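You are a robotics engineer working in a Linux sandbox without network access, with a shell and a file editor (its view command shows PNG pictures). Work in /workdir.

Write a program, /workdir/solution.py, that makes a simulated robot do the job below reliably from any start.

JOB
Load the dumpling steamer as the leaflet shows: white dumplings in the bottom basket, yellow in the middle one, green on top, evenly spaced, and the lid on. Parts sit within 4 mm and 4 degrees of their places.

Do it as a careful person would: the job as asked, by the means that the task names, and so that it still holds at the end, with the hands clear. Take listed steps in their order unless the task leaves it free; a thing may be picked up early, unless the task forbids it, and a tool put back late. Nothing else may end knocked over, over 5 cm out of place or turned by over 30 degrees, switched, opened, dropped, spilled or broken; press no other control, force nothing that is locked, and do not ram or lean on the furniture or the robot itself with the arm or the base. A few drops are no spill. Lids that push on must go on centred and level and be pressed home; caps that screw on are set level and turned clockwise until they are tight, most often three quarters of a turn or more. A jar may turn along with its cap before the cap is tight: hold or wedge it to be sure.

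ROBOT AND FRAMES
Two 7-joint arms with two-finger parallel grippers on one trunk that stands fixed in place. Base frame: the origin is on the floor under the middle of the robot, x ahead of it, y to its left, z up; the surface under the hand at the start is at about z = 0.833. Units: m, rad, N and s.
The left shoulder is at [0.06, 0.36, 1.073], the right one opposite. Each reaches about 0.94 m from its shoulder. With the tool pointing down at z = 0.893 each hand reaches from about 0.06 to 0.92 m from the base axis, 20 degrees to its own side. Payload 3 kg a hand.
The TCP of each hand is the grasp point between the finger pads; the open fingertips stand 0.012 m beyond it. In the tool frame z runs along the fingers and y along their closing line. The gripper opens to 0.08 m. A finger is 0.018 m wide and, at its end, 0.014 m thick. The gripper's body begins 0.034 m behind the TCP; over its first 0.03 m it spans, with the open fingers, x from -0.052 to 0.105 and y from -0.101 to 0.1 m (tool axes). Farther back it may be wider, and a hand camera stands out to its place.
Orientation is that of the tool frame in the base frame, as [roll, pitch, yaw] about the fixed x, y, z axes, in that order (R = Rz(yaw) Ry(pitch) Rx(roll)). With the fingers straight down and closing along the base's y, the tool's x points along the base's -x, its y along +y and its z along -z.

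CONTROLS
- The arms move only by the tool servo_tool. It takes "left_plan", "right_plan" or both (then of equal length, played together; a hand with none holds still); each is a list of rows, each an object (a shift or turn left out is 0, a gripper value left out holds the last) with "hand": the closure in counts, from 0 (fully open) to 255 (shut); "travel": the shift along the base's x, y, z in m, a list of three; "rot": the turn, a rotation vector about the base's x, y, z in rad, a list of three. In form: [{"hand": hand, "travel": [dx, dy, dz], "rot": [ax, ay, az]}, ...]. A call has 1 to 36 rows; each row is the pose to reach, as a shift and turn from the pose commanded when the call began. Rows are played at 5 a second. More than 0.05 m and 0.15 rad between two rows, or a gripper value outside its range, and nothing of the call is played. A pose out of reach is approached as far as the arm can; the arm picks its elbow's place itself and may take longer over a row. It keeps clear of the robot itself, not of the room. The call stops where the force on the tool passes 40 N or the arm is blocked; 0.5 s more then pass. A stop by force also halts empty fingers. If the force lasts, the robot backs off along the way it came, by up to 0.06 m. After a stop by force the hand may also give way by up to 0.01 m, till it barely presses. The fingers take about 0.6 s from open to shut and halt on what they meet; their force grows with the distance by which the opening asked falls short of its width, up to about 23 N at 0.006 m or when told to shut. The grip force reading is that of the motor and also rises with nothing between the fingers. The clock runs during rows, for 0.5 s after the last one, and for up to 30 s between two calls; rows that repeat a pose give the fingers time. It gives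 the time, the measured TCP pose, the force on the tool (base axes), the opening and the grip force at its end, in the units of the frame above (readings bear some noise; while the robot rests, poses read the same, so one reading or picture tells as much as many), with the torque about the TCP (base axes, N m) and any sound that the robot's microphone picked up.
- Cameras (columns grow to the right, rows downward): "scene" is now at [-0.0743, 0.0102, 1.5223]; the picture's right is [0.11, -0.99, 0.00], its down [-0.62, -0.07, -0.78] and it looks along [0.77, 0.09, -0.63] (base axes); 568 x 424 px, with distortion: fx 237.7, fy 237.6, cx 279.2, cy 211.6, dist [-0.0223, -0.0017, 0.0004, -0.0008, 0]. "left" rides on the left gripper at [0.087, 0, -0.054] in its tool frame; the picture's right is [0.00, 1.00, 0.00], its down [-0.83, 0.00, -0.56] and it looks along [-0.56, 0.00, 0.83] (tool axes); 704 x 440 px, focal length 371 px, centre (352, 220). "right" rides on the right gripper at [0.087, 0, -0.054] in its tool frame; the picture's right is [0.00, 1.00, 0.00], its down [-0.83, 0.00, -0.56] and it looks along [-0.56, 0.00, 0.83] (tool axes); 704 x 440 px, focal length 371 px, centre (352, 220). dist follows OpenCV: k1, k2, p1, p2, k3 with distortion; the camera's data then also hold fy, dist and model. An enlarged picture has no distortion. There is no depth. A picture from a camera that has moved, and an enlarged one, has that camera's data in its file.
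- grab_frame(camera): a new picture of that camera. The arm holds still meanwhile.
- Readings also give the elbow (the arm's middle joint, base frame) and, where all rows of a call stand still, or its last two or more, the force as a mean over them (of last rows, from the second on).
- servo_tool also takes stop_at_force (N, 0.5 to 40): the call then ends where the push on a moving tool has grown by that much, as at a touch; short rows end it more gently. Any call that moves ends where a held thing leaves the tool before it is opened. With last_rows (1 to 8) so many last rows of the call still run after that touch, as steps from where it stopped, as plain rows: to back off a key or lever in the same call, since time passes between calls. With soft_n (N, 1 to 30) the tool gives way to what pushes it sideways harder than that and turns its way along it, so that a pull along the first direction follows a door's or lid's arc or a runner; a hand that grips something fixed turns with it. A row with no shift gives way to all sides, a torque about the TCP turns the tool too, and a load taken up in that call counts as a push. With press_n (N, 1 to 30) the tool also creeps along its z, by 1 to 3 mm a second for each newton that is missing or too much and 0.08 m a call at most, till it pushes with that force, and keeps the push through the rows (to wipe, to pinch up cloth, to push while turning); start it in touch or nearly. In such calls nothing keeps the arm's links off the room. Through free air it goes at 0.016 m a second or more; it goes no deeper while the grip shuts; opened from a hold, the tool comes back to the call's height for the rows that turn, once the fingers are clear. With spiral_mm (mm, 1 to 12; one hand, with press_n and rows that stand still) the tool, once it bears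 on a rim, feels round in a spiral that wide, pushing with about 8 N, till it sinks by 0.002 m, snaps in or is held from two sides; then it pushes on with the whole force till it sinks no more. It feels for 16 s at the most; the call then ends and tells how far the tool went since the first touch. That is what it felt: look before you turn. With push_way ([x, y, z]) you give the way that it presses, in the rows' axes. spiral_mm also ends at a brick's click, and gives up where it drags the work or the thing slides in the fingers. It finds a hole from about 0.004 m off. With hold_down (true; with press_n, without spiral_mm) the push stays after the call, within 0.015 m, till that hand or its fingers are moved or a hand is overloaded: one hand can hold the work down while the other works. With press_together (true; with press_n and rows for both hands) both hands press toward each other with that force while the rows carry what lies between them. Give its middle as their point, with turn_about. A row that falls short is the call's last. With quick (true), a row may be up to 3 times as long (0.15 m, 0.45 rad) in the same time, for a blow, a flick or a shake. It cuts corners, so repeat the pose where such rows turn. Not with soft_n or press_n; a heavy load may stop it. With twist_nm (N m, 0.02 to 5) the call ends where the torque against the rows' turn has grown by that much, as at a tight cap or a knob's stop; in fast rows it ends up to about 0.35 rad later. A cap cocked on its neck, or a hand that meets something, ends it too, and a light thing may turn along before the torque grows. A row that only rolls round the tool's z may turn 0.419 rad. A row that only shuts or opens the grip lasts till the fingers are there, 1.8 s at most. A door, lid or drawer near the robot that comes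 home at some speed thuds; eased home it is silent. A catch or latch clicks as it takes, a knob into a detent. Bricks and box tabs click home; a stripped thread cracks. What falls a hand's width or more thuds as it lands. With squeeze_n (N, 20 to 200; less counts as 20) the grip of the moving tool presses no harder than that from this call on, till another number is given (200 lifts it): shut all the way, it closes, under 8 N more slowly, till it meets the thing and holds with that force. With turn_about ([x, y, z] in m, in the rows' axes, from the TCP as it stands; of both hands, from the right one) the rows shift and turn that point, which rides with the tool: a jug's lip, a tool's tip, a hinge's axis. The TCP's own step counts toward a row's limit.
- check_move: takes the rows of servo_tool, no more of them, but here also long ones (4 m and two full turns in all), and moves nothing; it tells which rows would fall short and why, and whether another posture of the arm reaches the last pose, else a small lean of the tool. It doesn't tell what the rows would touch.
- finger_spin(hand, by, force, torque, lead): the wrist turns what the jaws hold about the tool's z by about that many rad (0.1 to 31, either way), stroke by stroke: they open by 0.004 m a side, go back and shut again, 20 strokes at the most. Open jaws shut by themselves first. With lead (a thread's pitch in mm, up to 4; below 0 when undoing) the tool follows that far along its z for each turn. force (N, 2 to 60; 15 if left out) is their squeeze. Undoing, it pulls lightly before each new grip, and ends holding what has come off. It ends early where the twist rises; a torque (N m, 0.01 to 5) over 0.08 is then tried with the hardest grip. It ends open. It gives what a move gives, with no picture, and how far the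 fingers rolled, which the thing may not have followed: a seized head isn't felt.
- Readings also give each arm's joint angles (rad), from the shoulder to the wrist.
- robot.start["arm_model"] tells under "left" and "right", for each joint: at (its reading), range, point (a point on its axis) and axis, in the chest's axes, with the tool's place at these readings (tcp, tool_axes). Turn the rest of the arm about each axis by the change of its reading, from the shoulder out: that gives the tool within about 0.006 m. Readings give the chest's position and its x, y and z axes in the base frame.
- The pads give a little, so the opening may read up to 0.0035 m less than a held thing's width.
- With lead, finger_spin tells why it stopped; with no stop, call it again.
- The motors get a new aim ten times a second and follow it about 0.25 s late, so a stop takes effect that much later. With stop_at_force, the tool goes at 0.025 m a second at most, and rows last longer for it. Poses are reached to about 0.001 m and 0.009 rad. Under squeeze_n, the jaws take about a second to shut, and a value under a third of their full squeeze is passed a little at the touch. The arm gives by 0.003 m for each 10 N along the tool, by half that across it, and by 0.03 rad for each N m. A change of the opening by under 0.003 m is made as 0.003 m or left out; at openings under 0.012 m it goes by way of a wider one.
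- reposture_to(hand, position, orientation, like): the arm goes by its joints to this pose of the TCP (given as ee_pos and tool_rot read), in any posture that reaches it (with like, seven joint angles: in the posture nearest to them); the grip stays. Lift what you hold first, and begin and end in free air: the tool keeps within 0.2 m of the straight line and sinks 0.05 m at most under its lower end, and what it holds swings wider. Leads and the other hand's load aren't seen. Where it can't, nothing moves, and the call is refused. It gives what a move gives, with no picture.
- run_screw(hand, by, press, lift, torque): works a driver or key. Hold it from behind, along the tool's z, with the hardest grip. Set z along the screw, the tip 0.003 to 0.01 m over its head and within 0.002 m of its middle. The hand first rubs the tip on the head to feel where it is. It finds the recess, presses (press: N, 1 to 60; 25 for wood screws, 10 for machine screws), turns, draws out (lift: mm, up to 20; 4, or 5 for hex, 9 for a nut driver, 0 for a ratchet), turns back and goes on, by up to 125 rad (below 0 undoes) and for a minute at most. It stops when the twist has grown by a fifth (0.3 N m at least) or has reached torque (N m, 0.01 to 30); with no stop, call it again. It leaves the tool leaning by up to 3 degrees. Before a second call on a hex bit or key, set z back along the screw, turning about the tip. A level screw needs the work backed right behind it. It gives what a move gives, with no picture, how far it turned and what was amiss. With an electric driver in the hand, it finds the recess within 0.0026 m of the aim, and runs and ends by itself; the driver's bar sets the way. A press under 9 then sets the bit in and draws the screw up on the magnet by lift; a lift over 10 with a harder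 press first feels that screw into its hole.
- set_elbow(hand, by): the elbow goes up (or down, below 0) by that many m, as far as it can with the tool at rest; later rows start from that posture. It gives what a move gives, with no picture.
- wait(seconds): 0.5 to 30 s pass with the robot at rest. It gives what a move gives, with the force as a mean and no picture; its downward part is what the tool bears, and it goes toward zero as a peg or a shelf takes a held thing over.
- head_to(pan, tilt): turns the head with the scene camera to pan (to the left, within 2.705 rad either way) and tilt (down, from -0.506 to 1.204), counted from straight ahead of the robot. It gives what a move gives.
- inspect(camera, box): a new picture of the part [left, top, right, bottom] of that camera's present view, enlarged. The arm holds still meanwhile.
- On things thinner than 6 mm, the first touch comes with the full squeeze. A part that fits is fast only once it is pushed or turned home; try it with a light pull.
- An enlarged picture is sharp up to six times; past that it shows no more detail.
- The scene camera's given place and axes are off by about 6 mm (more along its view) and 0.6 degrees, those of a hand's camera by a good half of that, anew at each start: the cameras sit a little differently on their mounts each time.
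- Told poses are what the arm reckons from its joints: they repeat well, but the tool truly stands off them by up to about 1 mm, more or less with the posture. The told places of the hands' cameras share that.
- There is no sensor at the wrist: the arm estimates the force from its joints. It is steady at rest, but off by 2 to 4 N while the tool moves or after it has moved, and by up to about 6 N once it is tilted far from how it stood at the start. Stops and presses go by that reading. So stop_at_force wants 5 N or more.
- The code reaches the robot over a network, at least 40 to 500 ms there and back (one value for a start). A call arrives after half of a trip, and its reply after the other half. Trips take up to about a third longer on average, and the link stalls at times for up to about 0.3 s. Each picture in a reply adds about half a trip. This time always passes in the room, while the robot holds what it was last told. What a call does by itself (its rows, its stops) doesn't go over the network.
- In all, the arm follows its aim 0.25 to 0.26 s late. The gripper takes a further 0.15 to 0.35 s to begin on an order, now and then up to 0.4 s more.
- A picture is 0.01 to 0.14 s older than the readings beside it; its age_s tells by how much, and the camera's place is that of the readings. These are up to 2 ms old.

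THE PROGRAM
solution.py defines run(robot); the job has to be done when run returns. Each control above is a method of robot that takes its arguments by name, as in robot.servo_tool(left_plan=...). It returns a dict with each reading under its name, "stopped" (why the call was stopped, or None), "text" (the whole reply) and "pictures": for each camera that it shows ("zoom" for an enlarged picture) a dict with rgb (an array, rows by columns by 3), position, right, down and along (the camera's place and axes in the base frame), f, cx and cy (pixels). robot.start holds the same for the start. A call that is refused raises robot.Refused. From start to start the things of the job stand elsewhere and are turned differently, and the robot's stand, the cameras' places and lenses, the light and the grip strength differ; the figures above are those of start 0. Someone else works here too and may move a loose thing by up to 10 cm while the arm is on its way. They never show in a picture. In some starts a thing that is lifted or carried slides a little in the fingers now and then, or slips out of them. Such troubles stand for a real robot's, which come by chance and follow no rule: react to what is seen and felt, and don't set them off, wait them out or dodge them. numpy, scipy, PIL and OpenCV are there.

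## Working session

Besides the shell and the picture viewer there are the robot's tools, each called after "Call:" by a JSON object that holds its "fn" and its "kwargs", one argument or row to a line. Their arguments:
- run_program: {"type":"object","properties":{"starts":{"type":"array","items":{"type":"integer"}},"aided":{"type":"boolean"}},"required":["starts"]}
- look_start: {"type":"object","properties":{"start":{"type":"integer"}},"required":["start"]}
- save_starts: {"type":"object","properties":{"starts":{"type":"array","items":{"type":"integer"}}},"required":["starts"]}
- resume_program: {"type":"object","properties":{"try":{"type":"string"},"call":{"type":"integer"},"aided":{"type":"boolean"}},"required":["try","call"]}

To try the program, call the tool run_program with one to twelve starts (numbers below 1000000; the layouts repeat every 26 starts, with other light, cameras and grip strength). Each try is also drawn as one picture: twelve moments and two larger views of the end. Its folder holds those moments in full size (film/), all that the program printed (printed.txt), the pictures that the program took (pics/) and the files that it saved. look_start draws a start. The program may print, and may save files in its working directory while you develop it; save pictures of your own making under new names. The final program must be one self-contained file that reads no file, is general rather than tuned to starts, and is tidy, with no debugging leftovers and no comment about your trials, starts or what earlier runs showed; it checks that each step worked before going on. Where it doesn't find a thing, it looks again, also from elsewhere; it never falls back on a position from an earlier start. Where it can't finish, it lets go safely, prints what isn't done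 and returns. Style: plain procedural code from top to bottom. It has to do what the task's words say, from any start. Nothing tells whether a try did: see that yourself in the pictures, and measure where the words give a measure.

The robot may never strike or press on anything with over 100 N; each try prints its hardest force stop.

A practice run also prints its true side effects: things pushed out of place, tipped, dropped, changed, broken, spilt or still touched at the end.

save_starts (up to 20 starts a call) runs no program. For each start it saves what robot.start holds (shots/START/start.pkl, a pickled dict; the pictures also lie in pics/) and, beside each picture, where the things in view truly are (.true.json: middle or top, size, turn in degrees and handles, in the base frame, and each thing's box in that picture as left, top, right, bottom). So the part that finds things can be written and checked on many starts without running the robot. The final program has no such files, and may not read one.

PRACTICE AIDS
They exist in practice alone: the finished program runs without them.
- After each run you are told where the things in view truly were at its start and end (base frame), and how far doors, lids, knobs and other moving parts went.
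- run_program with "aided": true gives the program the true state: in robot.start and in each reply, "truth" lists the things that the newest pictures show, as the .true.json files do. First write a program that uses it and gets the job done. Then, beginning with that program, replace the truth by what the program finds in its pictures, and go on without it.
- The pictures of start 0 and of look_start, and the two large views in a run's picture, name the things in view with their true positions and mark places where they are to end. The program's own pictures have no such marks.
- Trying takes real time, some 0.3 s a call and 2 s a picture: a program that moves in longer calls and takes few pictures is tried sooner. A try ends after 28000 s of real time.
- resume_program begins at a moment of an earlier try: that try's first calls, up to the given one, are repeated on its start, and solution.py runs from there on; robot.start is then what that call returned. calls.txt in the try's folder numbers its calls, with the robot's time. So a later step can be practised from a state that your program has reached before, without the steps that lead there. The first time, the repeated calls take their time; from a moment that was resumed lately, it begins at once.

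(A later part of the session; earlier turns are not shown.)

```bash
cd /workdir && wc -l dev/src.py && sed -n 1,420p dev/src.py
```

```text
1073 dev/src.py
"""Loads the dumpling steamer as its leaflet shows.

On the pot go, in this order: a basket, three white dumplings, a basket, three yellow ones, a basket,
three green ones, and the lid. The hand cameras find each thing by fitting its known shape to the edges
in the picture. Each step is looked at afterwards and done again if it is not right.

A thing is a dict with its kind, centre and axis. The centre is the middle of the top rim of a pot,
basket or lid, and the middle of the widest ring (the waist) of a dumpling. Units: m, rad, N.
"""
import cv2
import numpy as np
from scipy.ndimage import gaussian_filter1d, maximum_filter
from scipy.optimize import least_squares, linear_sum_assignment
from scipy.spatial.transform import Rotation

UP = np.array([0.0, 0.0, 1.0])
TABLE = 0.833

# The leaflet: the layers from below, and the dumplings' places, counted from the pot's handles.
COLOURS = ('white', 'yellow', 'green')
PLACE_ANGLES = np.radians([90, 210, 330])
PLACE_RADIUS = 0.034

# The parts. Outlines are lists of (radius, height over the centre).
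HEIGHT = {'pot': 0.070, 'basket': 0.056, 'lid': 0.025}
RIM = {'pot': [(0.0663, 0.0), (0.0718, 0.0)],
       'basket': [(0.0664, 0.0), (0.0722, -0.0003)],
       'lid': [(0.0665, 0.0), (0.0721, -0.0028)]}
LOWER_EDGE = [(0.0722, -0.0487)]
FOOT = 0.007
FLOOR = 0.045
KNOB = 0.012
GRAIN_FOLD = {'basket': 2, 'lid': 4}
DUMPLING = [(0.0152, -0.009), (0.0182, -0.005), (0.0191, 0.0), (0.0187, 0.004), (0.0173, 0.008),
            (0.0138, 0.012), (0.0056, 0.019)]
WAIST = 0.009
BOARD_HALF = 0.095
BOARD_THICKNESS = 0.008

# The robot.
SIDE = {'left': 1, 'right': -1}
SHOULDER = {'left': np.array([0.06, 0.36, 1.073]), 'right': np.array([0.06, -0.36, 1.073])}
ARM_LENGTH = 0.713
HAND_LENGTH = 0.2073
WRIST_OFFSET = 0.088
PAD_CORNER = np.array([0.0072, 0.0105, -0.0038])
OPEN = {'dumpling': 0.046, 'release': 0.041, 'basket': 0.030, 'lid': 0.042}

# The grips that the planner chooses from; a depth is how far beyond the TCP the pads meet the waist.
YAWS = np.radians(np.arange(-180, 180, 5))
TILTS = np.radians([-44, -36, -29, -24, -20, -17, -14, -11, -8, -4, 0, 4, 8, 11, 14, 17, 22, 28])
DEPTHS = np.array([0.006, 0.0075, 0.009, 0.0105])


# ---------------------------------------------------------------- geometry

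def turn(vector):
    vector = np.asarray(vector, float)
    return Rotation.from_rotvec(vector.reshape(-1, 3)).as_matrix().reshape(vector.shape + (3,))


def length(vector):
    return np.linalg.norm(vector, axis=-1)


def wrap(angle, period=2 * np.pi):
    return (angle + period / 2) % period - period / 2


def spokes(angles):
    return np.stack([np.cos(angles), np.sin(angles), 0 * angles], -1)


def circle(count):
    return spokes(np.linspace(0, 2 * np.pi, count, endpoint=False))


def leaning(axis):
    """The rotation that takes the vertical to axis by the shortest way."""
    hinge = np.cross(UP, axis)
    size = length(hinge)[..., None] + 1e-9
    return turn(hinge / size * np.arctan2(size, axis[..., 2:]))


def tool(yaw, tilt=0.0):
    """Fingers down, the camera looking towards yaw; a positive tilt points the fingers that way too."""
    return turn(np.multiply.outer(yaw, UP)) @ turn(np.multiply.outer(np.pi - tilt, [0, 1, 0]))


def apart(a, b):
    return length((a - b)[..., :2])


# ---------------------------------------------------------------- pictures

def make_view(picture, mount):
    """A picture with its camera's corrected place and the slopes of its brightness and colour."""
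    axes = np.column_stack([picture['right'], picture['down'], picture['along']])
    rgb = picture['rgb'].astype(np.float32)
    smooth = cv2.GaussianBlur(rgb, (0, 0), 0.8)
    log = np.log(smooth + 12)
    neutral = (smooth.max(-1) < 245) & (smooth.min(-1) > 70) & (np.ptp(log, axis=-1) < 0.3)
    detail = smooth @ np.float32([[0.58, 2, 1], [0.58, 0, -2], [0.58, -2, 1]])
    detail[..., 1:] = cv2.GaussianBlur(detail[..., 1:], (0, 0), 0.8)
    detail -= 0.7 * cv2.GaussianBlur(detail, (0, 0), 3.5)
    level = 8 * (cv2.GaussianBlur(rgb.mean(-1), (0, 0), 10)[..., None] + 12)
    return {'eye': picture['position'] + axes @ mount[:3], 'axes': axes @ turn(mount[3:]), 'f': picture['f'],
            'middle': np.array([picture['cx'], picture['cy']]) - 0.5, 'rgb': rgb,
            'log': log - np.median(log[neutral] if neutral.any() else log[-1], 0),
            'du': cv2.Sobel(detail, cv2.CV_32F, 1, 0) / level, 'dv': cv2.Sobel(detail, cv2.CV_32F, 0, 1) / level}


def project(view, points):
    local = (points - view['eye']) @ view['axes']
    return view['middle'] + view['f'] * local[..., :2] / np.maximum(local[..., 2:], 1e-3)


def on_plane(view, pixels, point, normal=UP):
    flat = (pixels - view['middle']) / view['f']
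    ray = np.concatenate([flat, np.ones_like(flat[..., :1])], -1) @ view['axes'].T
    return view['eye'] + ray * (((point - view['eye']) @ normal) / (ray @ normal))[..., None]


def sample(image, pixels):
    pixels = pixels.astype(np.float32)
    return cv2.remap(image, pixels[..., 0], pixels[..., 1], cv2.INTER_LINEAR, borderMode=cv2.BORDER_REPLICATE)


def in_picture(view, pixels, margin=2):
    return np.all((pixels > margin) & (pixels < np.array(view['rgb'].shape[1::-1]) - 1 - margin), -1)


def level_grid(centre, half, step):
    ticks = np.arange(-round(half / step), round(half / step) + 1) * step
    return centre + np.stack(np.meshgrid(ticks, ticks, [0.0], indexing='ij'), -1)[:, :, 0]


def edge_directions(view, grid, faint=0.03):
    """The edge direction at each point of a level grid, as exp(2i angle), fading where the edge is faint."""
    pixels = project(view, grid)
    flat = cv2.GaussianBlur(sample(view['log'], pixels), (0, 0), 0.7)
    slope = (cv2.Sobel(flat, cv2.CV_32F, 0, 1) + 1j * cv2.Sobel(flat, cv2.CV_32F, 1, 0)) / 8
    return (slope ** 2).sum(-1) / ((abs(slope) ** 2).sum(-1) + faint ** 2) * in_picture(view, pixels)


def edge_strength(view, points, tangents):
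    pixels = project(view, points)
    along = project(view, points + 1e-4 * tangents) - pixels
    along /= length(along)[..., None] + 1e-12
    slope = sample(view['du'], pixels) * along[..., 1:] - sample(view['dv'], pixels) * along[..., :1]
    return length(slope) * in_picture(view, pixels)


def peaks(grid, score, least, spacing):
    chosen = (score == maximum_filter(score, spacing)) & (score > least)
    return grid[chosen][np.argsort(-score[chosen])]


def colour_of(view, points):
    r, g, b = np.median(sample(view['log'], project(view, points).reshape(1, -1, 2))[0], 0)
    if r - g < -0.1 and g - b > 0.25:
        return 'green'
    if (g - b) - 1.3 * (r - g) > 0.29 and g > -0.6:
        return 'yellow'
    if r - b > 0.3:
        return 'bamboo'
    return 'white' if g > 0.25 or (g > -0.35 and r - b > 0.05) else 'grey'


def find_mount(picture, position, rotation, opening):
    """How the camera sits on its mount, from where the seams between pads and fingers appear; or None."""
    view = make_view(picture, np.zeros(6))
    run = np.linspace(0.0015, 0.013, 14)[:, None]
    seams = PAD_CORNER + [0, opening / 2, 0] + np.array([run * [0, 0, 1], run * [-1, 0, 0]])
    seams = position + np.concatenate([seams, seams * [1, -1, 1]]) @ rotation.T
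    local = (seams - view['eye']) @ view['axes']
    along = project(view, seams[:, -1]) - project(view, seams[:, 0])
    outward = along[:, ::-1] * [1, -1] / length(along)[:, None]
    outward = np.repeat(outward * np.sign(outward[:, :1] * local[:, :1, 0]), len(run), 0)
    mount = np.zeros(6)
    for spacing, count, blur in ((0.0012, 14, 3.0), (0.0004, 5, 1.5), (0.0001, 5, 1.0)):
        ticks = np.arange(-count, count + 1) * spacing
        rolls = [0] if count > 5 else np.arange(-3, 4) * spacing * 8
        trials = mount + np.stack(np.meshgrid(ticks, ticks, ticks, [0], [0], rolls), -1).reshape(-1, 6)
        moved = (local.reshape(-1, 3) - trials[:, None, :3]) @ turn(trials[:, 3:])
        pixels = view['middle'] + view['f'] * moved[..., :2] / moved[..., 2:]
        grey = cv2.GaussianBlur(view['rgb'].mean(-1) / 255, (0, 0), blur)
        step = sample(grey, pixels + blur * outward) - sample(grey, pixels - blur * outward)
        contrast = np.sqrt(step.clip(0).reshape(len(trials), 4, -1).mean(-1)).mean(-1)
        mount = trials[contrast.argmax()]
    return mount if contrast.max() > 0.3 else None


# ---------------------------------------------------------------- pot, baskets, lid and board in a picture

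def fit_ring(view, kind, centre, slack, held=False):
    """Fits a rim to the edges near it. slack: how far (x, y, z, lean about x, lean about y) may be off."""
    start = pose = np.r_[centre, 0.0, 0.0]
    groups = [RIM[kind], LOWER_EDGE] if held and kind == 'basket' else [RIM[kind]]
    for width in (0.004, 0.0025, 0.0015):
        frame = turn(np.r_[pose[3:], 0])
        out, axis = circle(120) @ frame.T, frame[:, 2]
        shifts = np.linspace(-width, width, 61)
        seen = []
        for group in groups:
            edges = [pose[:3] + height * axis + out[:, None] * (radius + shifts)[:, None] for radius, height in group]
            power = np.mean([np.sqrt(edge_strength(view, edge, np.cross(axis, out)[:, None])) for edge in edges], 0)
            best = power.argmax(1)
            good = (best > 0) & (best < len(shifts) - 1) & (power.max(1) > 0.11)
            if group is LOWER_EDGE:
                good &= out @ (view['eye'] - pose[:3]) > 0.078
            seen.append([project(view, edge[good, best[good]]) for edge in edges])
        if len(seen[0][0]) < 15:
            return {'kind': kind, 'centre': centre, 'axis': UP, 'support': 0.0}

        def misses(trial):
            axis = turn(np.r_[trial[3:], 0])[:, 2]
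            gaps = []
            for group, pixels in zip(groups, seen):
                middles = [trial[:3] + height * axis for _, height in group]
                gaps.append(np.mean([length(on_plane(view, p, m, axis) - m) - radius
                                     for p, m, (radius, _) in zip(pixels, middles, group)], 0))
            gaps = np.concatenate(gaps) / 0.0005
            return np.r_[gaps / np.sqrt(1 + gaps ** 2), (trial - start) / slack]
        fit = least_squares(misses, pose, x_scale=0.001, max_nfev=30)
        pose = fit.x
    return {'kind': kind, 'centre': pose[:3], 'axis': turn(np.r_[pose[3:], 0])[:, 2],
            'support': np.sum(abs(fit.fun[:-5]) < 0.77) / 120}


def find_grain(view, kind, centre):
    """The direction of a basket's slats or a lid's weave, and how plain it is."""
    basket = kind == 'basket'
    grid = level_grid(centre - basket * FLOOR * UP, 0.06, 0.0006)
    radius = apart(grid, centre)
    through = apart(on_plane(view, project(view, grid), centre), centre)
    seen = (radius < 0.054) & (through < 0.06) & (basket | (radius > 0.025))
    edges = edge_directions(view, grid, 0.02)[seen]
    votes = -edges if basket else edges ** 2
    angles = np.angle(votes.sum()) / GRAIN_FOLD[kind] + np.linspace(-0.1, 0.1, 51)
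    weights = (-edges * np.exp(-2j * angles[25])).real
    rows = ((grid[seen] - centre) @ spokes(angles + np.pi / 2).T / 0.0002 + 300).astype(int)
    sharpness = [np.sum(gaussian_filter1d(np.bincount(row, weights - weights.sum() / (len(weights) + 1), 600), 2.5) ** 2)
                 for row in rows.T]
    return angles[np.argmax(sharpness)], abs(votes.sum()) / (abs(votes).sum() + 50)


def kind_of_ring(view, centre):
    """Tells the steel pot from bamboo by its colour, and a basket from the lid by its slats."""
    if colour_of(view, centre + 0.055 * circle(40)) in ('white', 'grey'):
        return 'pot'
    return 'basket' if find_grain(view, 'basket', centre)[1] > 0.36 else 'lid'


def find_rings(view, kind, centre, half, lean=1e-4):
    """All rims at about the height of centre and within half of it, the plainest first."""
    step = 0.0015
    grid = level_grid(centre, half + 0.075, step)
    edges = edge_directions(view, grid)
    spot = level_grid(np.zeros(3), 0.075, step) @ [1, 1j, 0]
    band = np.exp(2j * np.angle(spot)) * (abs(abs(spot) - 0.069) < 0.0045)
    score = sum(cv2.filter2D(part(edges), -1, part(band), borderType=cv2.BORDER_CONSTANT)
                for part in (np.real, np.imag)) / abs(band).sum()
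    rings = []
    for guess in peaks(grid, score * (abs(grid - centre).max(-1) < half), 0.3, 15)[:8]:
        ring = fit_ring(view, kind, guess, [0.02, 0.02, 0.005, lean, lean])
        if ring['support'] > 0.4 and abs(ring['centre'][2] - centre[2]) < 0.009:
            rings.append({**ring, 'grain': find_grain(view, kind, ring['centre'])[0] if kind in GRAIN_FOLD else None})
    return sorted(rings, key=lambda ring: -ring['support'])


def find_handles(view, pot):
    """The direction of the pot's handles."""
    corners = np.array([(0.073, 0.0203), (0.087, 0.0185), (0.0915, 0.013), (0.0915, -0.013), (0.087, -0.0185),
                        (0.073, -0.0203)]) @ [1, 1j]
    along = np.repeat(np.diff(corners)[::2], 10)
    wire = np.repeat(corners[::2], 10) + along * np.tile(np.linspace(0, 1, 10), 3)
    wire = wire + 1j * along / abs(along) * np.linspace(-0.003, 0.003, 7)[:, None]
    angles = np.radians(np.arange(-90, 270, 0.25))
    points, tangents = [np.exp(1j * angles)[:, None] * flat.ravel() for flat in (wire, along + 0 * wire)]
    power = edge_strength(view, pot['centre'] + np.dstack([points.real, points.imag, 0 * points.real - 0.019]),
                          np.dstack([tangents.real, tangents.imag, 0 * tangents.real]) / abs(tangents)[..., None])
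    score = (power / (power + 0.04)).mean(1).reshape(2, -1).sum(0)
    return angles[score.argmax()]


def find_board(view, near):
    """The dark square board within 0.15 m of a point, as its centre and direction; or None."""
    step = 0.0025
    grid = level_grid(np.r_[near[:2], TABLE + BOARD_THICKNESS], 0.3, step)
    pixels = project(view, grid)
    dark = -sample(view['log'], pixels)[..., 1].clip(-0.6, -0.1) * in_picture(view, pixels)
    spot = level_grid(np.zeros(3), 0.15, step) @ [1, 1j, 0]
    best, board = 0.22, None
    for angle in np.radians(np.arange(0, 90, 2)):
        local = spot * np.exp(-1j * angle)
        inside = BOARD_HALF - np.maximum(abs(local.real), abs(local.imag))
        rim = np.sign(inside) * (abs(inside) < 0.008)
        score = cv2.filter2D(dark, -1, rim / (rim > 0).sum(), borderType=cv2.BORDER_CONSTANT)
        score *= apart(grid, near) < 0.15
        if score.max() > best:
            best, board = score.max(), {'centre': grid.reshape(-1, 3)[score.argmax()], 'angle': angle}
    return board


# ---------------------------------------------------------------- dumplings in a picture

def fit_outline(views, centre, axis, slack):
    """Fits a dumpling's outline to the edges in one or more views; gives its centre and the share that fits."""
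    normals = circle(60)[:, :2]
    body = np.concatenate([radius * circle(60) + height * UP for radius, height in DUMPLING]) @ leaning(axis).T
    start = centre
    for width in (0.004, 0.002, 0.0012):
        seen = []
        for view in views:
            scale = view['f'] / ((centre - view['eye']) @ view['axes'][:, 2])
            outline = body[(project(view, centre + body) @ normals.T).argmax(0)]
            shifts = np.linspace(-1, 1, 41) * max(width * scale, 2)
            pixels = project(view, centre + outline)[:, None] + normals[:, None] * shifts[:, None]
            slope = sample(view['du'], pixels) * normals[:, None, :1] + sample(view['dv'], pixels) * normals[:, None, 1:]
            power = length(slope) * in_picture(view, pixels)
            best = power.argmax(1)
            good = (best > 0) & (best < len(shifts) - 1) & (power.max(1) > 0.012)
            seen.append((view, outline[good], pixels[good, best[good]], normals[good] / scale))

        def misses(trial):
            gaps = np.concatenate([((project(view, trial + outline) - pixels) * normal).sum(1)
                                   for view, outline, pixels, normal in seen]) / 0.0006
            return np.r_[gaps / np.sqrt(1 + gaps ** 2), (trial - start) / slack]
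        fit = least_squares(misses, centre, x_scale=0.001, max_nfev=30)
        centre = fit.x
    return centre, np.sum(abs(fit.fun[:-3]) < 0.75) / (60 * len(views))


def find_crown(view, middle):
    """The axis round which the picture looks most like a flat crown with pleats that run away from it."""
    best = (view['eye'] - middle) / length(view['eye'] - middle)
    for spacing, half in ((0.06, 1.32), (0.015, 0.06)):
        leans = level_grid(np.zeros(3), half, spacing).reshape(-1, 3)
        axes = turn(leans[length(leans) < 1.35])[:, :, 2] @ leaning(best).T
        out = circle(36) @ leaning(axes).transpose(0, 2, 1)
        round_about, downhill = np.cross(axes[:, None], out), out - 0.6 * axes[:, None]

        def edges(radius, height, tangents):
            power = edge_strength(view, middle + radius * out + height * axes[:, None], tangents)
            return (power / (power + 0.02)).mean(1)
        score = np.maximum(edges(0.005, 0.0162, round_about), edges(0.0055, 0.0156, round_about))
        score -= (edges(0.0025, 0.0165, round_about) + edges(0.0025, 0.0165, out)) / 2
        for radius, height in ((0.008, 0.013), (0.0105, 0.0115)):
            score += (edges(radius, height, downhill) - edges(radius, height, round_about)) / 2
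        best = axes[score.argmax()]
    return best, score.max()


def measure_dumpling(view, dumpling, height_slack=0.006):
    """Adds the axis to a dumpling that is seen from near, and fits its centre anew."""
    centre, axis = dumpling['centre'], UP
    for _ in range(2):
        middle = centre + 0.0025 * axis
        axis, crown = find_crown(view, middle)
        axis = UP if axis[2] > np.cos(0.16) else axis
        centre, support = fit_outline([view], middle - 0.0025 * axis, axis, [0.01, 0.01, height_slack])
    dumpling.update(centre=centre, axis=axis, support=support, crown=crown, view=view)


def find_dumplings(view, centre, half, height_slack=0.006, least=0.5):
    """All dumplings whose waist is at about the height of centre and within half of it."""
    step = 0.0015 if half > 0.2 else 0.001
    grid = level_grid(centre + 0.003 * UP, half + 0.03, step)
    edges = edge_directions(view, grid)
    edges = cv2.GaussianBlur(np.dstack([edges.real, edges.imag]), (0, 0), 0.0007 / step)
    away = (grid - view['eye']) @ [1, 1j, 0] / (view['eye'][2] - centre[2])
    long, wide = np.hypot(0.0185, 0.0135 * abs(away)) / step, 0.0185 / step
    away /= abs(away) + 1e-9
    index = np.tensordot([1, 1j], np.indices(away.shape), 1)
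    score = 0
    for cos, sin, _ in circle(24):
        spot = index + away * (long * cos + 1j * wide * sin)
        normal = away * (cos / long + 1j * sin / wide)
        score += (sample(edges, np.dstack([spot.imag, spot.real])) @ [1, 1j] * (abs(normal) / normal) ** 2).real / 24
    dumplings = []
    for guess in peaks(grid, score * in_picture(view, project(view, grid), 12), least, int(0.03 / step)):
        colour = colour_of(view, guess + level_grid(np.zeros(3), 0.008, 0.002) @ view['axes'].T)
        if colour != 'bamboo':
            waist, support = fit_outline([view], guess - 0.003 * UP, UP, [0.01, 0.01, height_slack])
            if support > {'white': 0.5, 'grey': 0.7}.get(colour, 0.4):
                dumplings.append({'kind': colour.replace('grey', 'white'), 'centre': waist, 'axis': UP, 'support': support})
    return dumplings


# ---------------------------------------------------------------- reach and clearance

def pose(job, hand):
    readings = job['readings']
    return np.array(readings[hand + '_ee_pos']), Rotation.from_euler('xyz', readings[hand + '_tool_rot']).as_matrix()


def wrist(hand, position, rotation):
    """The place of the wrist joint, from the shoulder."""
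    fingers = rotation[..., 2]
    behind = position - HAND_LENGTH * fingers - SHOULDER[hand]
    across = behind - (behind * fingers).sum(-1, keepdims=True) * fingers
    return behind - WRIST_OFFSET * across / length(across)[..., None]


def bearing(hand, position):
    return np.angle((position - SHOULDER[hand]) @ [1, 1j, 0])


def wrist_turn(hand, position, rotation):
    """How far the last joint is from the middle of its range."""
    yaw = np.arctan2(-rotation[..., 0, 1], rotation[..., 1, 1])
    return wrap(yaw - bearing(hand, position) + SIDE[hand] * np.pi / 4)


def reach_to_spare(hand, position, rotation):
    spare = ARM_LENGTH - length(wrist(hand, position, rotation))
    return np.where(abs(wrist_turn(hand, position, rotation)) < 2.55, spare, -1.0)
```

```bash
cd /workdir && sed -n 420,800p dev/src.py
```

```text
def pull_in(hand, position, rotation):
    """The position, drawn level towards the shoulder as far as it is out of reach."""
    for _ in range(4):
        excess = (length(wrist(hand, position, rotation)) - ARM_LENGTH).clip(0)
        position = position - excess[..., None] * spokes(bearing(hand, position))
    return position


def hand_points(opening):
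    """Points of the hand in the tool frame, each with a radius round it."""
    points = [(x, side * (opening / 2 + np.interp(z, [-0.022, -0.004], [0.026, 0.0145])), z, 0)
              for side in (-1, 1) for z in (0.012, 0.004, -0.004, -0.01, -0.016, -0.022, -0.028, -0.034)
              for x in np.array([-1, 0, 1]) * np.interp(z, [-0.022, 0.004, 0.012], [0.0105, 0.009, 0.008])]
    points += [(x, side * (opening / 2 + y), 0.012, 0) for side in (-1, 1) for x in (-0.008, 0.008) for y in (0, 0.005, 0.01)]
    points += [(x, y, -0.034, 0) for x in (-0.022, 0.022) for y in np.linspace(-0.104, 0.104, 31)]
    points += [(x, y, z, 0) for x in (-0.033, 0.033) for y in np.linspace(-0.104, 0.104, 11) for z in (-0.05, -0.1)]
    points += [(x, y, -0.044, 0) for x in np.linspace(-0.052, -0.028, 5) for y in (-0.017, 0.017)]
    points += [(x, y, np.interp(x, [0.071, 0.096, 0.109], [-0.0635, -0.049, -0.07]), 0)
               for x in np.r_[np.linspace(0.04, 0.096, 10), 0.103, 0.109] for y in (-0.0125, 0.0125)]
    points += [(0, 0, z, 0.055) for z in (-0.14, -0.18, -0.22)]
    return np.array(points)


def obstacles(job, skip):
    """What stands on the table, as upright tubes: x, y, inner radius, outer radius, top."""
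    tubes = []
    for thing in job['things'] + job['inside'] + job['stack'][-1:]:
        x, y, z = thing['centre']
        if thing is skip:
            continue
        if thing['kind'] in COLOURS:
            tubes.append((x, y, -1, 0.019, z + 0.019))
        elif thing['kind'] == 'lid':
            tubes += [(x, y, -1, 0.073, z), (x, y, -1, 0.012, z + 0.018)]
        else:
            tubes += [(x, y, 0.066, 0.073, z), (x, y, -1, 0.07, z - FLOOR - 0.002)]
    for pot in job['stack'][:1]:
        tubes += [(*(pot['centre'] + side * 0.075 * spokes(job['handles']))[:2], -1, 0.025, TABLE + 0.055)
                  for side in (-1, 1)]
    return tubes


def inside_board(job, points):
    """How far points lie within the board's outline; below zero outside it."""
    if job['board'] is None:
        return np.full(points.shape[:-1], -1.0)
    local = (points - job['board']['centre']) @ turn(job['board']['angle'] * UP)
    return BOARD_HALF - abs(local[..., :2]).max(-1)


def clearance(job, hand, positions, rotations, opening, target=None):
    """The least distance from hand, forearm and load to anything but the target, for each of many poses.

    With a target, the hand also keeps out of the unknown space behind it and behind the pot.
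    """
    local = np.vstack([hand_points(opening)] + job['load'])
    joint = SHOULDER[hand] + wrist(hand, positions, rotations)
    forearm = joint[:, None] - np.array([0, 0.08, 0.16, 0.24])[:, None] * spokes(bearing(hand, joint))[:, None]
    points = np.concatenate([positions[:, None] + local[:, :3] @ rotations.transpose(0, 2, 1), forearm], 1)
    points, radii = points.astype(np.float32), np.r_[local[:, 3], [0.07] * 4].astype(np.float32)
    bottoms = points[..., 2] - radii
    lowest = bottoms.min(0)
    low = lowest < TABLE + 0.05
    above_board = np.maximum(bottoms[:, low] - TABLE - BOARD_THICKNESS + 0.003, -inside_board(job, points[:, low]) - 0.002)
    least = np.minimum(bottoms.min(1) - TABLE + 0.003, above_board.min(1, initial=1))
    for x, y, inner, outer, top in obstacles(job, target):
        low = lowest < top + 0.03
        if low.any() and apart(positions, np.array([x, y, 0])).min() < (0.22 if top < TABLE + 0.08 else 0.6):
            radius = np.hypot(points[:, low, 0] - x, points[:, low, 1] - y)
            beside = np.maximum(radius - outer, inner - radius) - radii[low]
            least = np.minimum(least, np.maximum(beside, bottoms[:, low] - top).min(1))
    if target is not None:
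        back = max([target['centre'][0] + 0.085] + [pot['centre'][0] + 0.17 for pot in job['stack'][:1]])
        least = np.minimum(least, back - (points[..., 0] + radii).max(1))
    return least


def merit(job, hand, positions, rotations, opening, target, room):
    """How good poses are: their clearance up to room, and some reach to spare; -inf where they can't be used."""
    spare = reach_to_spare(hand, positions, rotations)
    usable = spare > 0
    free = np.full(spare.shape, -1.0)
    for rise in (0.0, 0.02, 0.045):
        if usable.any():
            raised = pull_in(hand, positions[usable] + rise * UP, rotations[usable])
            gap = clearance(job, hand, raised, rotations[usable], opening, target)
            free[usable] = gap if rise == 0 else np.minimum(gap, free[usable])
            usable &= (free > 0.0008) & (spare < 0.02)
    twist = abs(wrist_turn(hand, positions, rotations) - SIDE[hand] * np.pi / 4)
    return np.where(free > 0.0008, free.clip(0, room) - room + 0.15 * (spare.clip(0, 0.02) - 0.02) - 0.0001 * twist, -np.inf)


# ---------------------------------------------------------------- moving

def leg(hand, start, end, step):
    """Poses from start to end, all within reach, with the last joint turning the way that its range allows."""
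    (p0, r0), (p1, r1) = start, end
    swing = wrist_turn(hand, p1, r1) + bearing(hand, p1) - wrist_turn(hand, p0, r0) - bearing(hand, p0)
    rest = Rotation.from_matrix(turn(-swing * UP) @ r1 @ r0.T).as_rotvec()
    for count in range(int(max(length(p1 - p0) / step, np.hypot(swing, length(rest)) / 0.11)) + 1, 500):
        shares = np.arange(1, count + 1)[:, None] / count
        rotations = turn(shares * swing * UP) @ turn(shares * rest) @ r0
        positions = pull_in(hand, p0 + shares * (p1 - p0), rotations)
        if length(np.diff(positions, axis=0, prepend=[p0])).max() < 0.048:
            break
    return positions, rotations


def holding(job, hand):
    """Whether the fingers bear on something; a faint reading is taken again at rest."""
    if job['readings'][hand + '_finger_force'] < 0.6:
        job['readings'] = job['robot'].wait(seconds=0.5)
    return job['readings'][hand + '_opening'] > 0.0025 and job['readings'][hand + '_finger_force'] > 0.45


def move(job, hand, position, rotation, step=0.03, **options):
    """One straight move, taken up again where a false alarm about the load cut it short. True if it got there."""
    for _ in range(8):
        here, facing = pose(job, hand)
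        positions, rotations = leg(hand, (here, facing), (position, rotation), step)
        rows = [{'travel': (p - here).tolist(), 'rot': Rotation.from_matrix(r @ facing.T).as_rotvec().tolist()}
                for p, r in zip(positions[:26], rotations)]
        job['readings'] = job['robot'].servo_tool(**{hand + '_plan': rows}, **options)
        stopped = job['readings']['stopped']
        if job['load'] and not holding(job, hand):
            return False
        if ('held thing' not in stopped) if stopped else len(rows) == len(positions):
            break
    here, facing = pose(job, hand)
    return length(here - positions[-1]) < 0.005 and length(Rotation.from_matrix(facing @ rotation.T).as_rotvec()) < 0.05


def travel(job, hand, position, rotation):
    """Up, across at the lowest height that clears everything, and down. The other hand makes way first."""
    for other in job['busy'] - {hand}:
        park(job, other)
    job['busy'] = {hand}
    start = pose(job, hand)
    for height in np.arange(max(start[0][2], position[2]), max(start[0][2], position[2], 1.24) + 0.01, 0.015):
        rise, across = [(pull_in(hand, np.r_[p[:2], height], r), r) for p, r in (start, (position, rotation))]
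        if clearance(job, hand, *leg(hand, rise, across, 0.015), job['readings'][hand + '_opening']).min() > 0.018:
            break
    step = 0.02 if job['load'] else 0.04
    corners = [corner for corner, end in ((rise, start[0]), (across, position)) if height > end[2] + 0.003]
    return all(move(job, hand, *stop, step) for stop in corners + [(position, rotation)])


def park(job, hand):
    job['busy'] = {hand}
    travel(job, hand, np.array([0.48, SIDE[hand] * 0.47, 1.17]), tool(0.0))
    job['busy'] = set()


def lower(job, hand, position, rotation):
    """Goes level to above a pose and feels its way down to it; gives the height that it stopped short by."""
    if move(job, hand, np.r_[position[:2], min(pose(job, hand)[0][2], position[2] + 0.05)], rotation, 0.01):
        for _ in range(3):
            before = pose(job, hand)[0][2]
            move(job, hand, position, rotation, 0.005, stop_at_force=6)
            height = pose(job, hand)[0][2]
            if height - position[2] < 0.004 or before - height < 0.0015:
                break
    return pose(job, hand)[0][2] - position[2]


def lift(job, hand, height):
    here, facing = pose(job, hand)
    return move(job, hand, here + height * UP, facing, 0.01)


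def set_opening(job, hand, width):
    job['readings'] = job['robot'].servo_tool(**{hand + '_plan': [{'hand': 255 * (1 - width / 0.08)}]})
    return job['readings'][hand + '_opening']


def let_go(job, hand, width):
    set_opening(job, hand, width)
    job['load'] = []
    lift(job, hand, 0.05)


def put_back(job, hand, origin, width):
    """Sets the load down where it was taken from, unless it is lost."""
    if holding(job, hand) and travel(job, hand, origin[0] + 0.045 * UP, origin[1]):
        lower(job, hand, origin[0] - 0.001 * UP, origin[1])
    let_go(job, hand, width)


# ---------------------------------------------------------------- looking

def look(job, hand):
    return make_view(job['robot'].grab_frame(camera=hand)['pictures'][hand], job['mounts'][hand])


def calibrate(job, hand):
    for _ in range(3):
        picture = job['robot'].grab_frame(camera=hand)['pictures'][hand]
        job['mounts'][hand] = find_mount(picture, *pose(job, hand), job['readings'][hand + '_opening'])
        if job['mounts'][hand] is not None:
            return True
        here, facing = pose(job, hand)
        move(job, hand, here + 0.02 * UP, turn(0.4 * UP) @ facing)
    return False


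def look_at(job, hand, centre, distance, slant=0.15, attempt=0):
    """A near view of a point, as little off the vertical as asked; each further attempt from another side."""
    yaws, tilts = np.meshgrid(YAWS[::2], np.linspace(-0.7, 0.3, 11))
    rotations = tool(yaws.ravel(), tilts.ravel())
    sights = rotations @ [-np.sin(0.43), 0, np.cos(0.43)]
    positions = centre - distance * sights - rotations @ [0.087, 0, -0.054]
    aside = wrist_turn(hand, positions, rotations) - SIDE[hand] * (0.8, -0.8, 2.2, -2.2)[attempt % 4]
    score = merit(job, hand, positions, rotations, 0.08, {'centre': centre}, 0.025)
    score -= 0.02 * abs(np.arccos(-sights[:, 2]) - slant) + (0.008 if attempt else 0.002) * abs(aside)
    best = score.argmax()
    if np.isfinite(score[best]):
        travel(job, hand, positions[best], rotations[best])
    return look(job, hand)


def behind_stack(job, view, point):
    for top in job['stack'][-1:]:
        rise = min(1, (top['centre'][2] - point[2]) / (view['eye'][2] - point[2]))
        return apart(point + np.linspace(0, rise, 30)[:, None] * (view['eye'] - point), top['centre']).min() < 0.08
    return False


def overlaps(thing, other):
    return apart(thing['centre'], other['centre']) < sum(0.012 if t['kind'] in COLOURS else 0.06 for t in (thing, other))


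def notice(job, view, kinds):
    """Brings the list of loose things up to date with what a view shows of those kinds."""
    middle = on_plane(view, view['middle'], TABLE * UP) * [1, 1, 0]
    half = min(0.38, view['eye'][2] - TABLE)
    found = find_dumplings(view, middle + (TABLE + WAIST + 0.005) * UP, half) if 'white' in kinds else []
    found += [ring for kind in HEIGHT if kind in kinds
              for ring in find_rings(view, kind, middle + (TABLE + HEIGHT[kind]) * UP, half)
              if ring['support'] > 0.45 and kind_of_ring(view, ring['centre']) == kind]
    found = [thing for thing in found if not behind_stack(job, view, thing['centre'])
             and not any(overlaps(thing, other) and other['support'] > thing['support'] for other in found)
             and all(apart(thing['centre'], spot) > 0.012 for spot in job['mistakes'])]
    for thing in job['things']:
        pixel = project(view, thing['centre'])
        margin = view['f'] * (0.03 if thing['kind'] in COLOURS else 0.085) / length(thing['centre'] - view['eye'])
        plain = (in_picture(view, pixel, margin) and pixel[1] + margin < 330 and thing['kind'] in kinds
                 and abs(thing['centre'] - middle)[:2].max() < half and not behind_stack(job, view, thing['centre']))
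        if not plain and not any(overlaps(thing, new) for new in found):
            found.append(thing)
    job['things'] = found


def loose(job, kind):
    return [thing for thing in job['things'] if thing['kind'] == kind]


def nearest(things, point, within):
    things = [thing for thing in things if apart(thing['centre'], point) < within]
    return min(things, key=lambda thing: apart(thing['centre'], point), default=None)


def survey(job, kind, wanted):
    """Looks over the table, from one place after another, till it knows of as many things of a kind as wanted."""
    middle = job['stack'][0]['centre'][1] if job['stack'] else 0.0
    hands = ('left', 'right') if kind in ('pot', 'basket') else ('right', 'left')
    for x, aside, yaw in ((0.6, 0.2, 0.0), (0.5, 0.03, 0.0), (0.66, 0.36, 0.5), (0.6, 0.33, -0.5)):
        for hand in hands:
            travel(job, hand, np.array([x, middle + SIDE[hand] * aside, 1.17]), tool(-SIDE[hand] * yaw))
            view = look(job, hand)
            notice(job, view, COLOURS + ('basket', 'lid') + ('pot',) * (not job['stack']))
            dumplings = [thing['centre'] for thing in job['things'] if thing['kind'] in COLOURS]
            if hand == 'right' and dumplings:
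                job['board'] = find_board(view, np.median(dumplings, 0)) or job['board']
            if len(loose(job, kind)) >= wanted:
                return True
    job['mistakes'] = []
    return bool(loose(job, kind))


def look_closely(job, hand, thing):
    """Looks at a loose thing from near, and gives it as it is now; None if it isn't there."""
    dumpling = thing['kind'] in COLOURS
    for attempt in range(2):
        view = look_at(job, hand, thing['centre'], 0.16 if dumpling else 0.22, 0.15 + 0.25 * attempt, attempt)
        notice(job, view, COLOURS + (() if dumpling else (thing['kind'],)))
        found = nearest(loose(job, thing['kind']), thing['centre'], 0.03)
        if found is not None and found is not thing:
            if dumpling:
                measure_dumpling(view, found)
            if found['support'] > 0.6:
                return found
    job['things'] = [other for other in job['things'] if apart(other['centre'], thing['centre']) > 0.03]
    job['mistakes'].append(thing['centre'])
    return None


def look_at_stack(job, hand, kind=None, wanted=0):
    """Measures the stack's top anew, with what lies in it; looks again if that is fewer dumplings than wanted.

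    Given a kind, a part of that kind that is found to lie on the stack becomes its top.
    """
    seen = False
    for attempt in range(4):
        top = job['stack'][-1]
        seat = top['centre'] + (HEIGHT[kind] - FOOT) * UP if kind else top['centre']
        view = look_at(job, hand, seat, 0.2 + 0.06 * (attempt > 1 and not seen), 0.15, attempt)
        old = find_rings(view, top['kind'], top['centre'], 0.12, 0.05)[:1]
        new = find_rings(view, kind, seat, 0.12, 0.05)[:1] if kind else []
        ring = max(old + new, key=lambda ring: ring['support'], default=None)
        if ring is None or ring['support'] < 0.6:
            continue
        if old and ring is old[0]:
            shift = (ring['centre'] - top['centre']) * [1, 1, 0]
            for part in job['stack']:
                part['centre'] = part['centre'] + shift
        else:
            job['stack'].append(ring)
        seen, job['inside'] = True, []
        if ring['kind'] == 'basket':
            waist = ring['centre'] + (WAIST - FLOOR) * UP
            for dumpling in find_dumplings(view, waist, 0.055, 0.001, 0.35):
                if apart(dumpling['centre'], waist) < 0.055:
                    measure_dumpling(view, dumpling, 0.001)
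                    job['inside'].append(dumpling)
        if len(job['inside']) >= wanted:
            break
    return seen


def find_pot(job):
    """Finds the pot, and the direction of its handles from two views that agree."""
    angles = []
    for distance in (0.3, 0.36, 0.27, 0.33, 0.4):
        if not loose(job, 'pot') and not survey(job, 'pot', 1):
            return False
        pot = max(loose(job, 'pot'), key=lambda thing: thing['support'])
        view = look_at(job, 'left' if pot['centre'][1] > -0.1 else 'right', pot['centre'], distance, 0.45)
        job['things'] = [thing for thing in job['things'] if thing['kind'] != 'pot']
        for pot in find_rings(view, 'pot', pot['centre'], 0.1)[:1]:
            angle = find_handles(view, pot)
            agreeing = [other for other in angles if abs(wrap(other - angle, np.pi)) < 0.03]
            if agreeing:
                pot['centre'][2] = TABLE + HEIGHT['pot']
                job['stack'], job['handles'] = [pot], angle + wrap(agreeing[0] - angle, np.pi) / 2
                return True
            angles.append(angle)
            job['things'].append(pot)
    return False


# ---------------------------------------------------------------- baskets and lid

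def part_grips(part):
    """The grips on a part, in its own frame: a basket by its wall, the lid by its knob."""
    if part['kind'] == 'basket':
        yaws, tilts, sides = (a.ravel() for a in np.meshgrid(YAWS, np.radians([0, -7, 7, -14, 14]), [-1, 1]))
        rotations = tool(yaws, tilts)
        return 0.069 * sides[:, None] * rotations[..., 1] - 0.018 * UP - 0.004 * rotations[..., 2], rotations, tilts
    yaws, tilts = (a.ravel() for a in np.meshgrid(YAWS, np.radians([-50, -44, -37, -30, -20, 0, 20])))
    rotations = tool(yaws, tilts)
    return KNOB * UP - 0.0065 * rotations[..., 2], rotations, tilts / 3


def seat_of(job, kind):
    """Where the next part belongs: on the top rim, as near to the pot's axis as its play allows."""
    top, pot = job['stack'][-1]['centre'], job['stack'][0]['centre']
    return top + ((pot - top) * [1, 1, 0]).clip(-0.0007, 0.0007) + (HEIGHT[kind] - FOOT) * UP


def plan_part(job, parts):
    """The best part, hand, grip and turn; a part that can't be turned into line at once is turned part of the way."""
    best, plan = -np.inf, None
    for part in parts:
        kind, period = part['kind'], 2 * np.pi / GRAIN_FOLD[part['kind']]
        offsets, rotations, tilts = part_grips(part)
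        seat, lean = seat_of(job, kind), leaning(part['axis'])
        needed = wrap(job['handles'] - part['grain'] - 0.3, period) + 0.3
        for hand in SIDE:
            picks = merit(job, hand, part['centre'] + offsets @ lean.T, lean @ rotations, OPEN[kind], part, 0.015)
            usable = np.flatnonzero(np.isfinite(picks))
```

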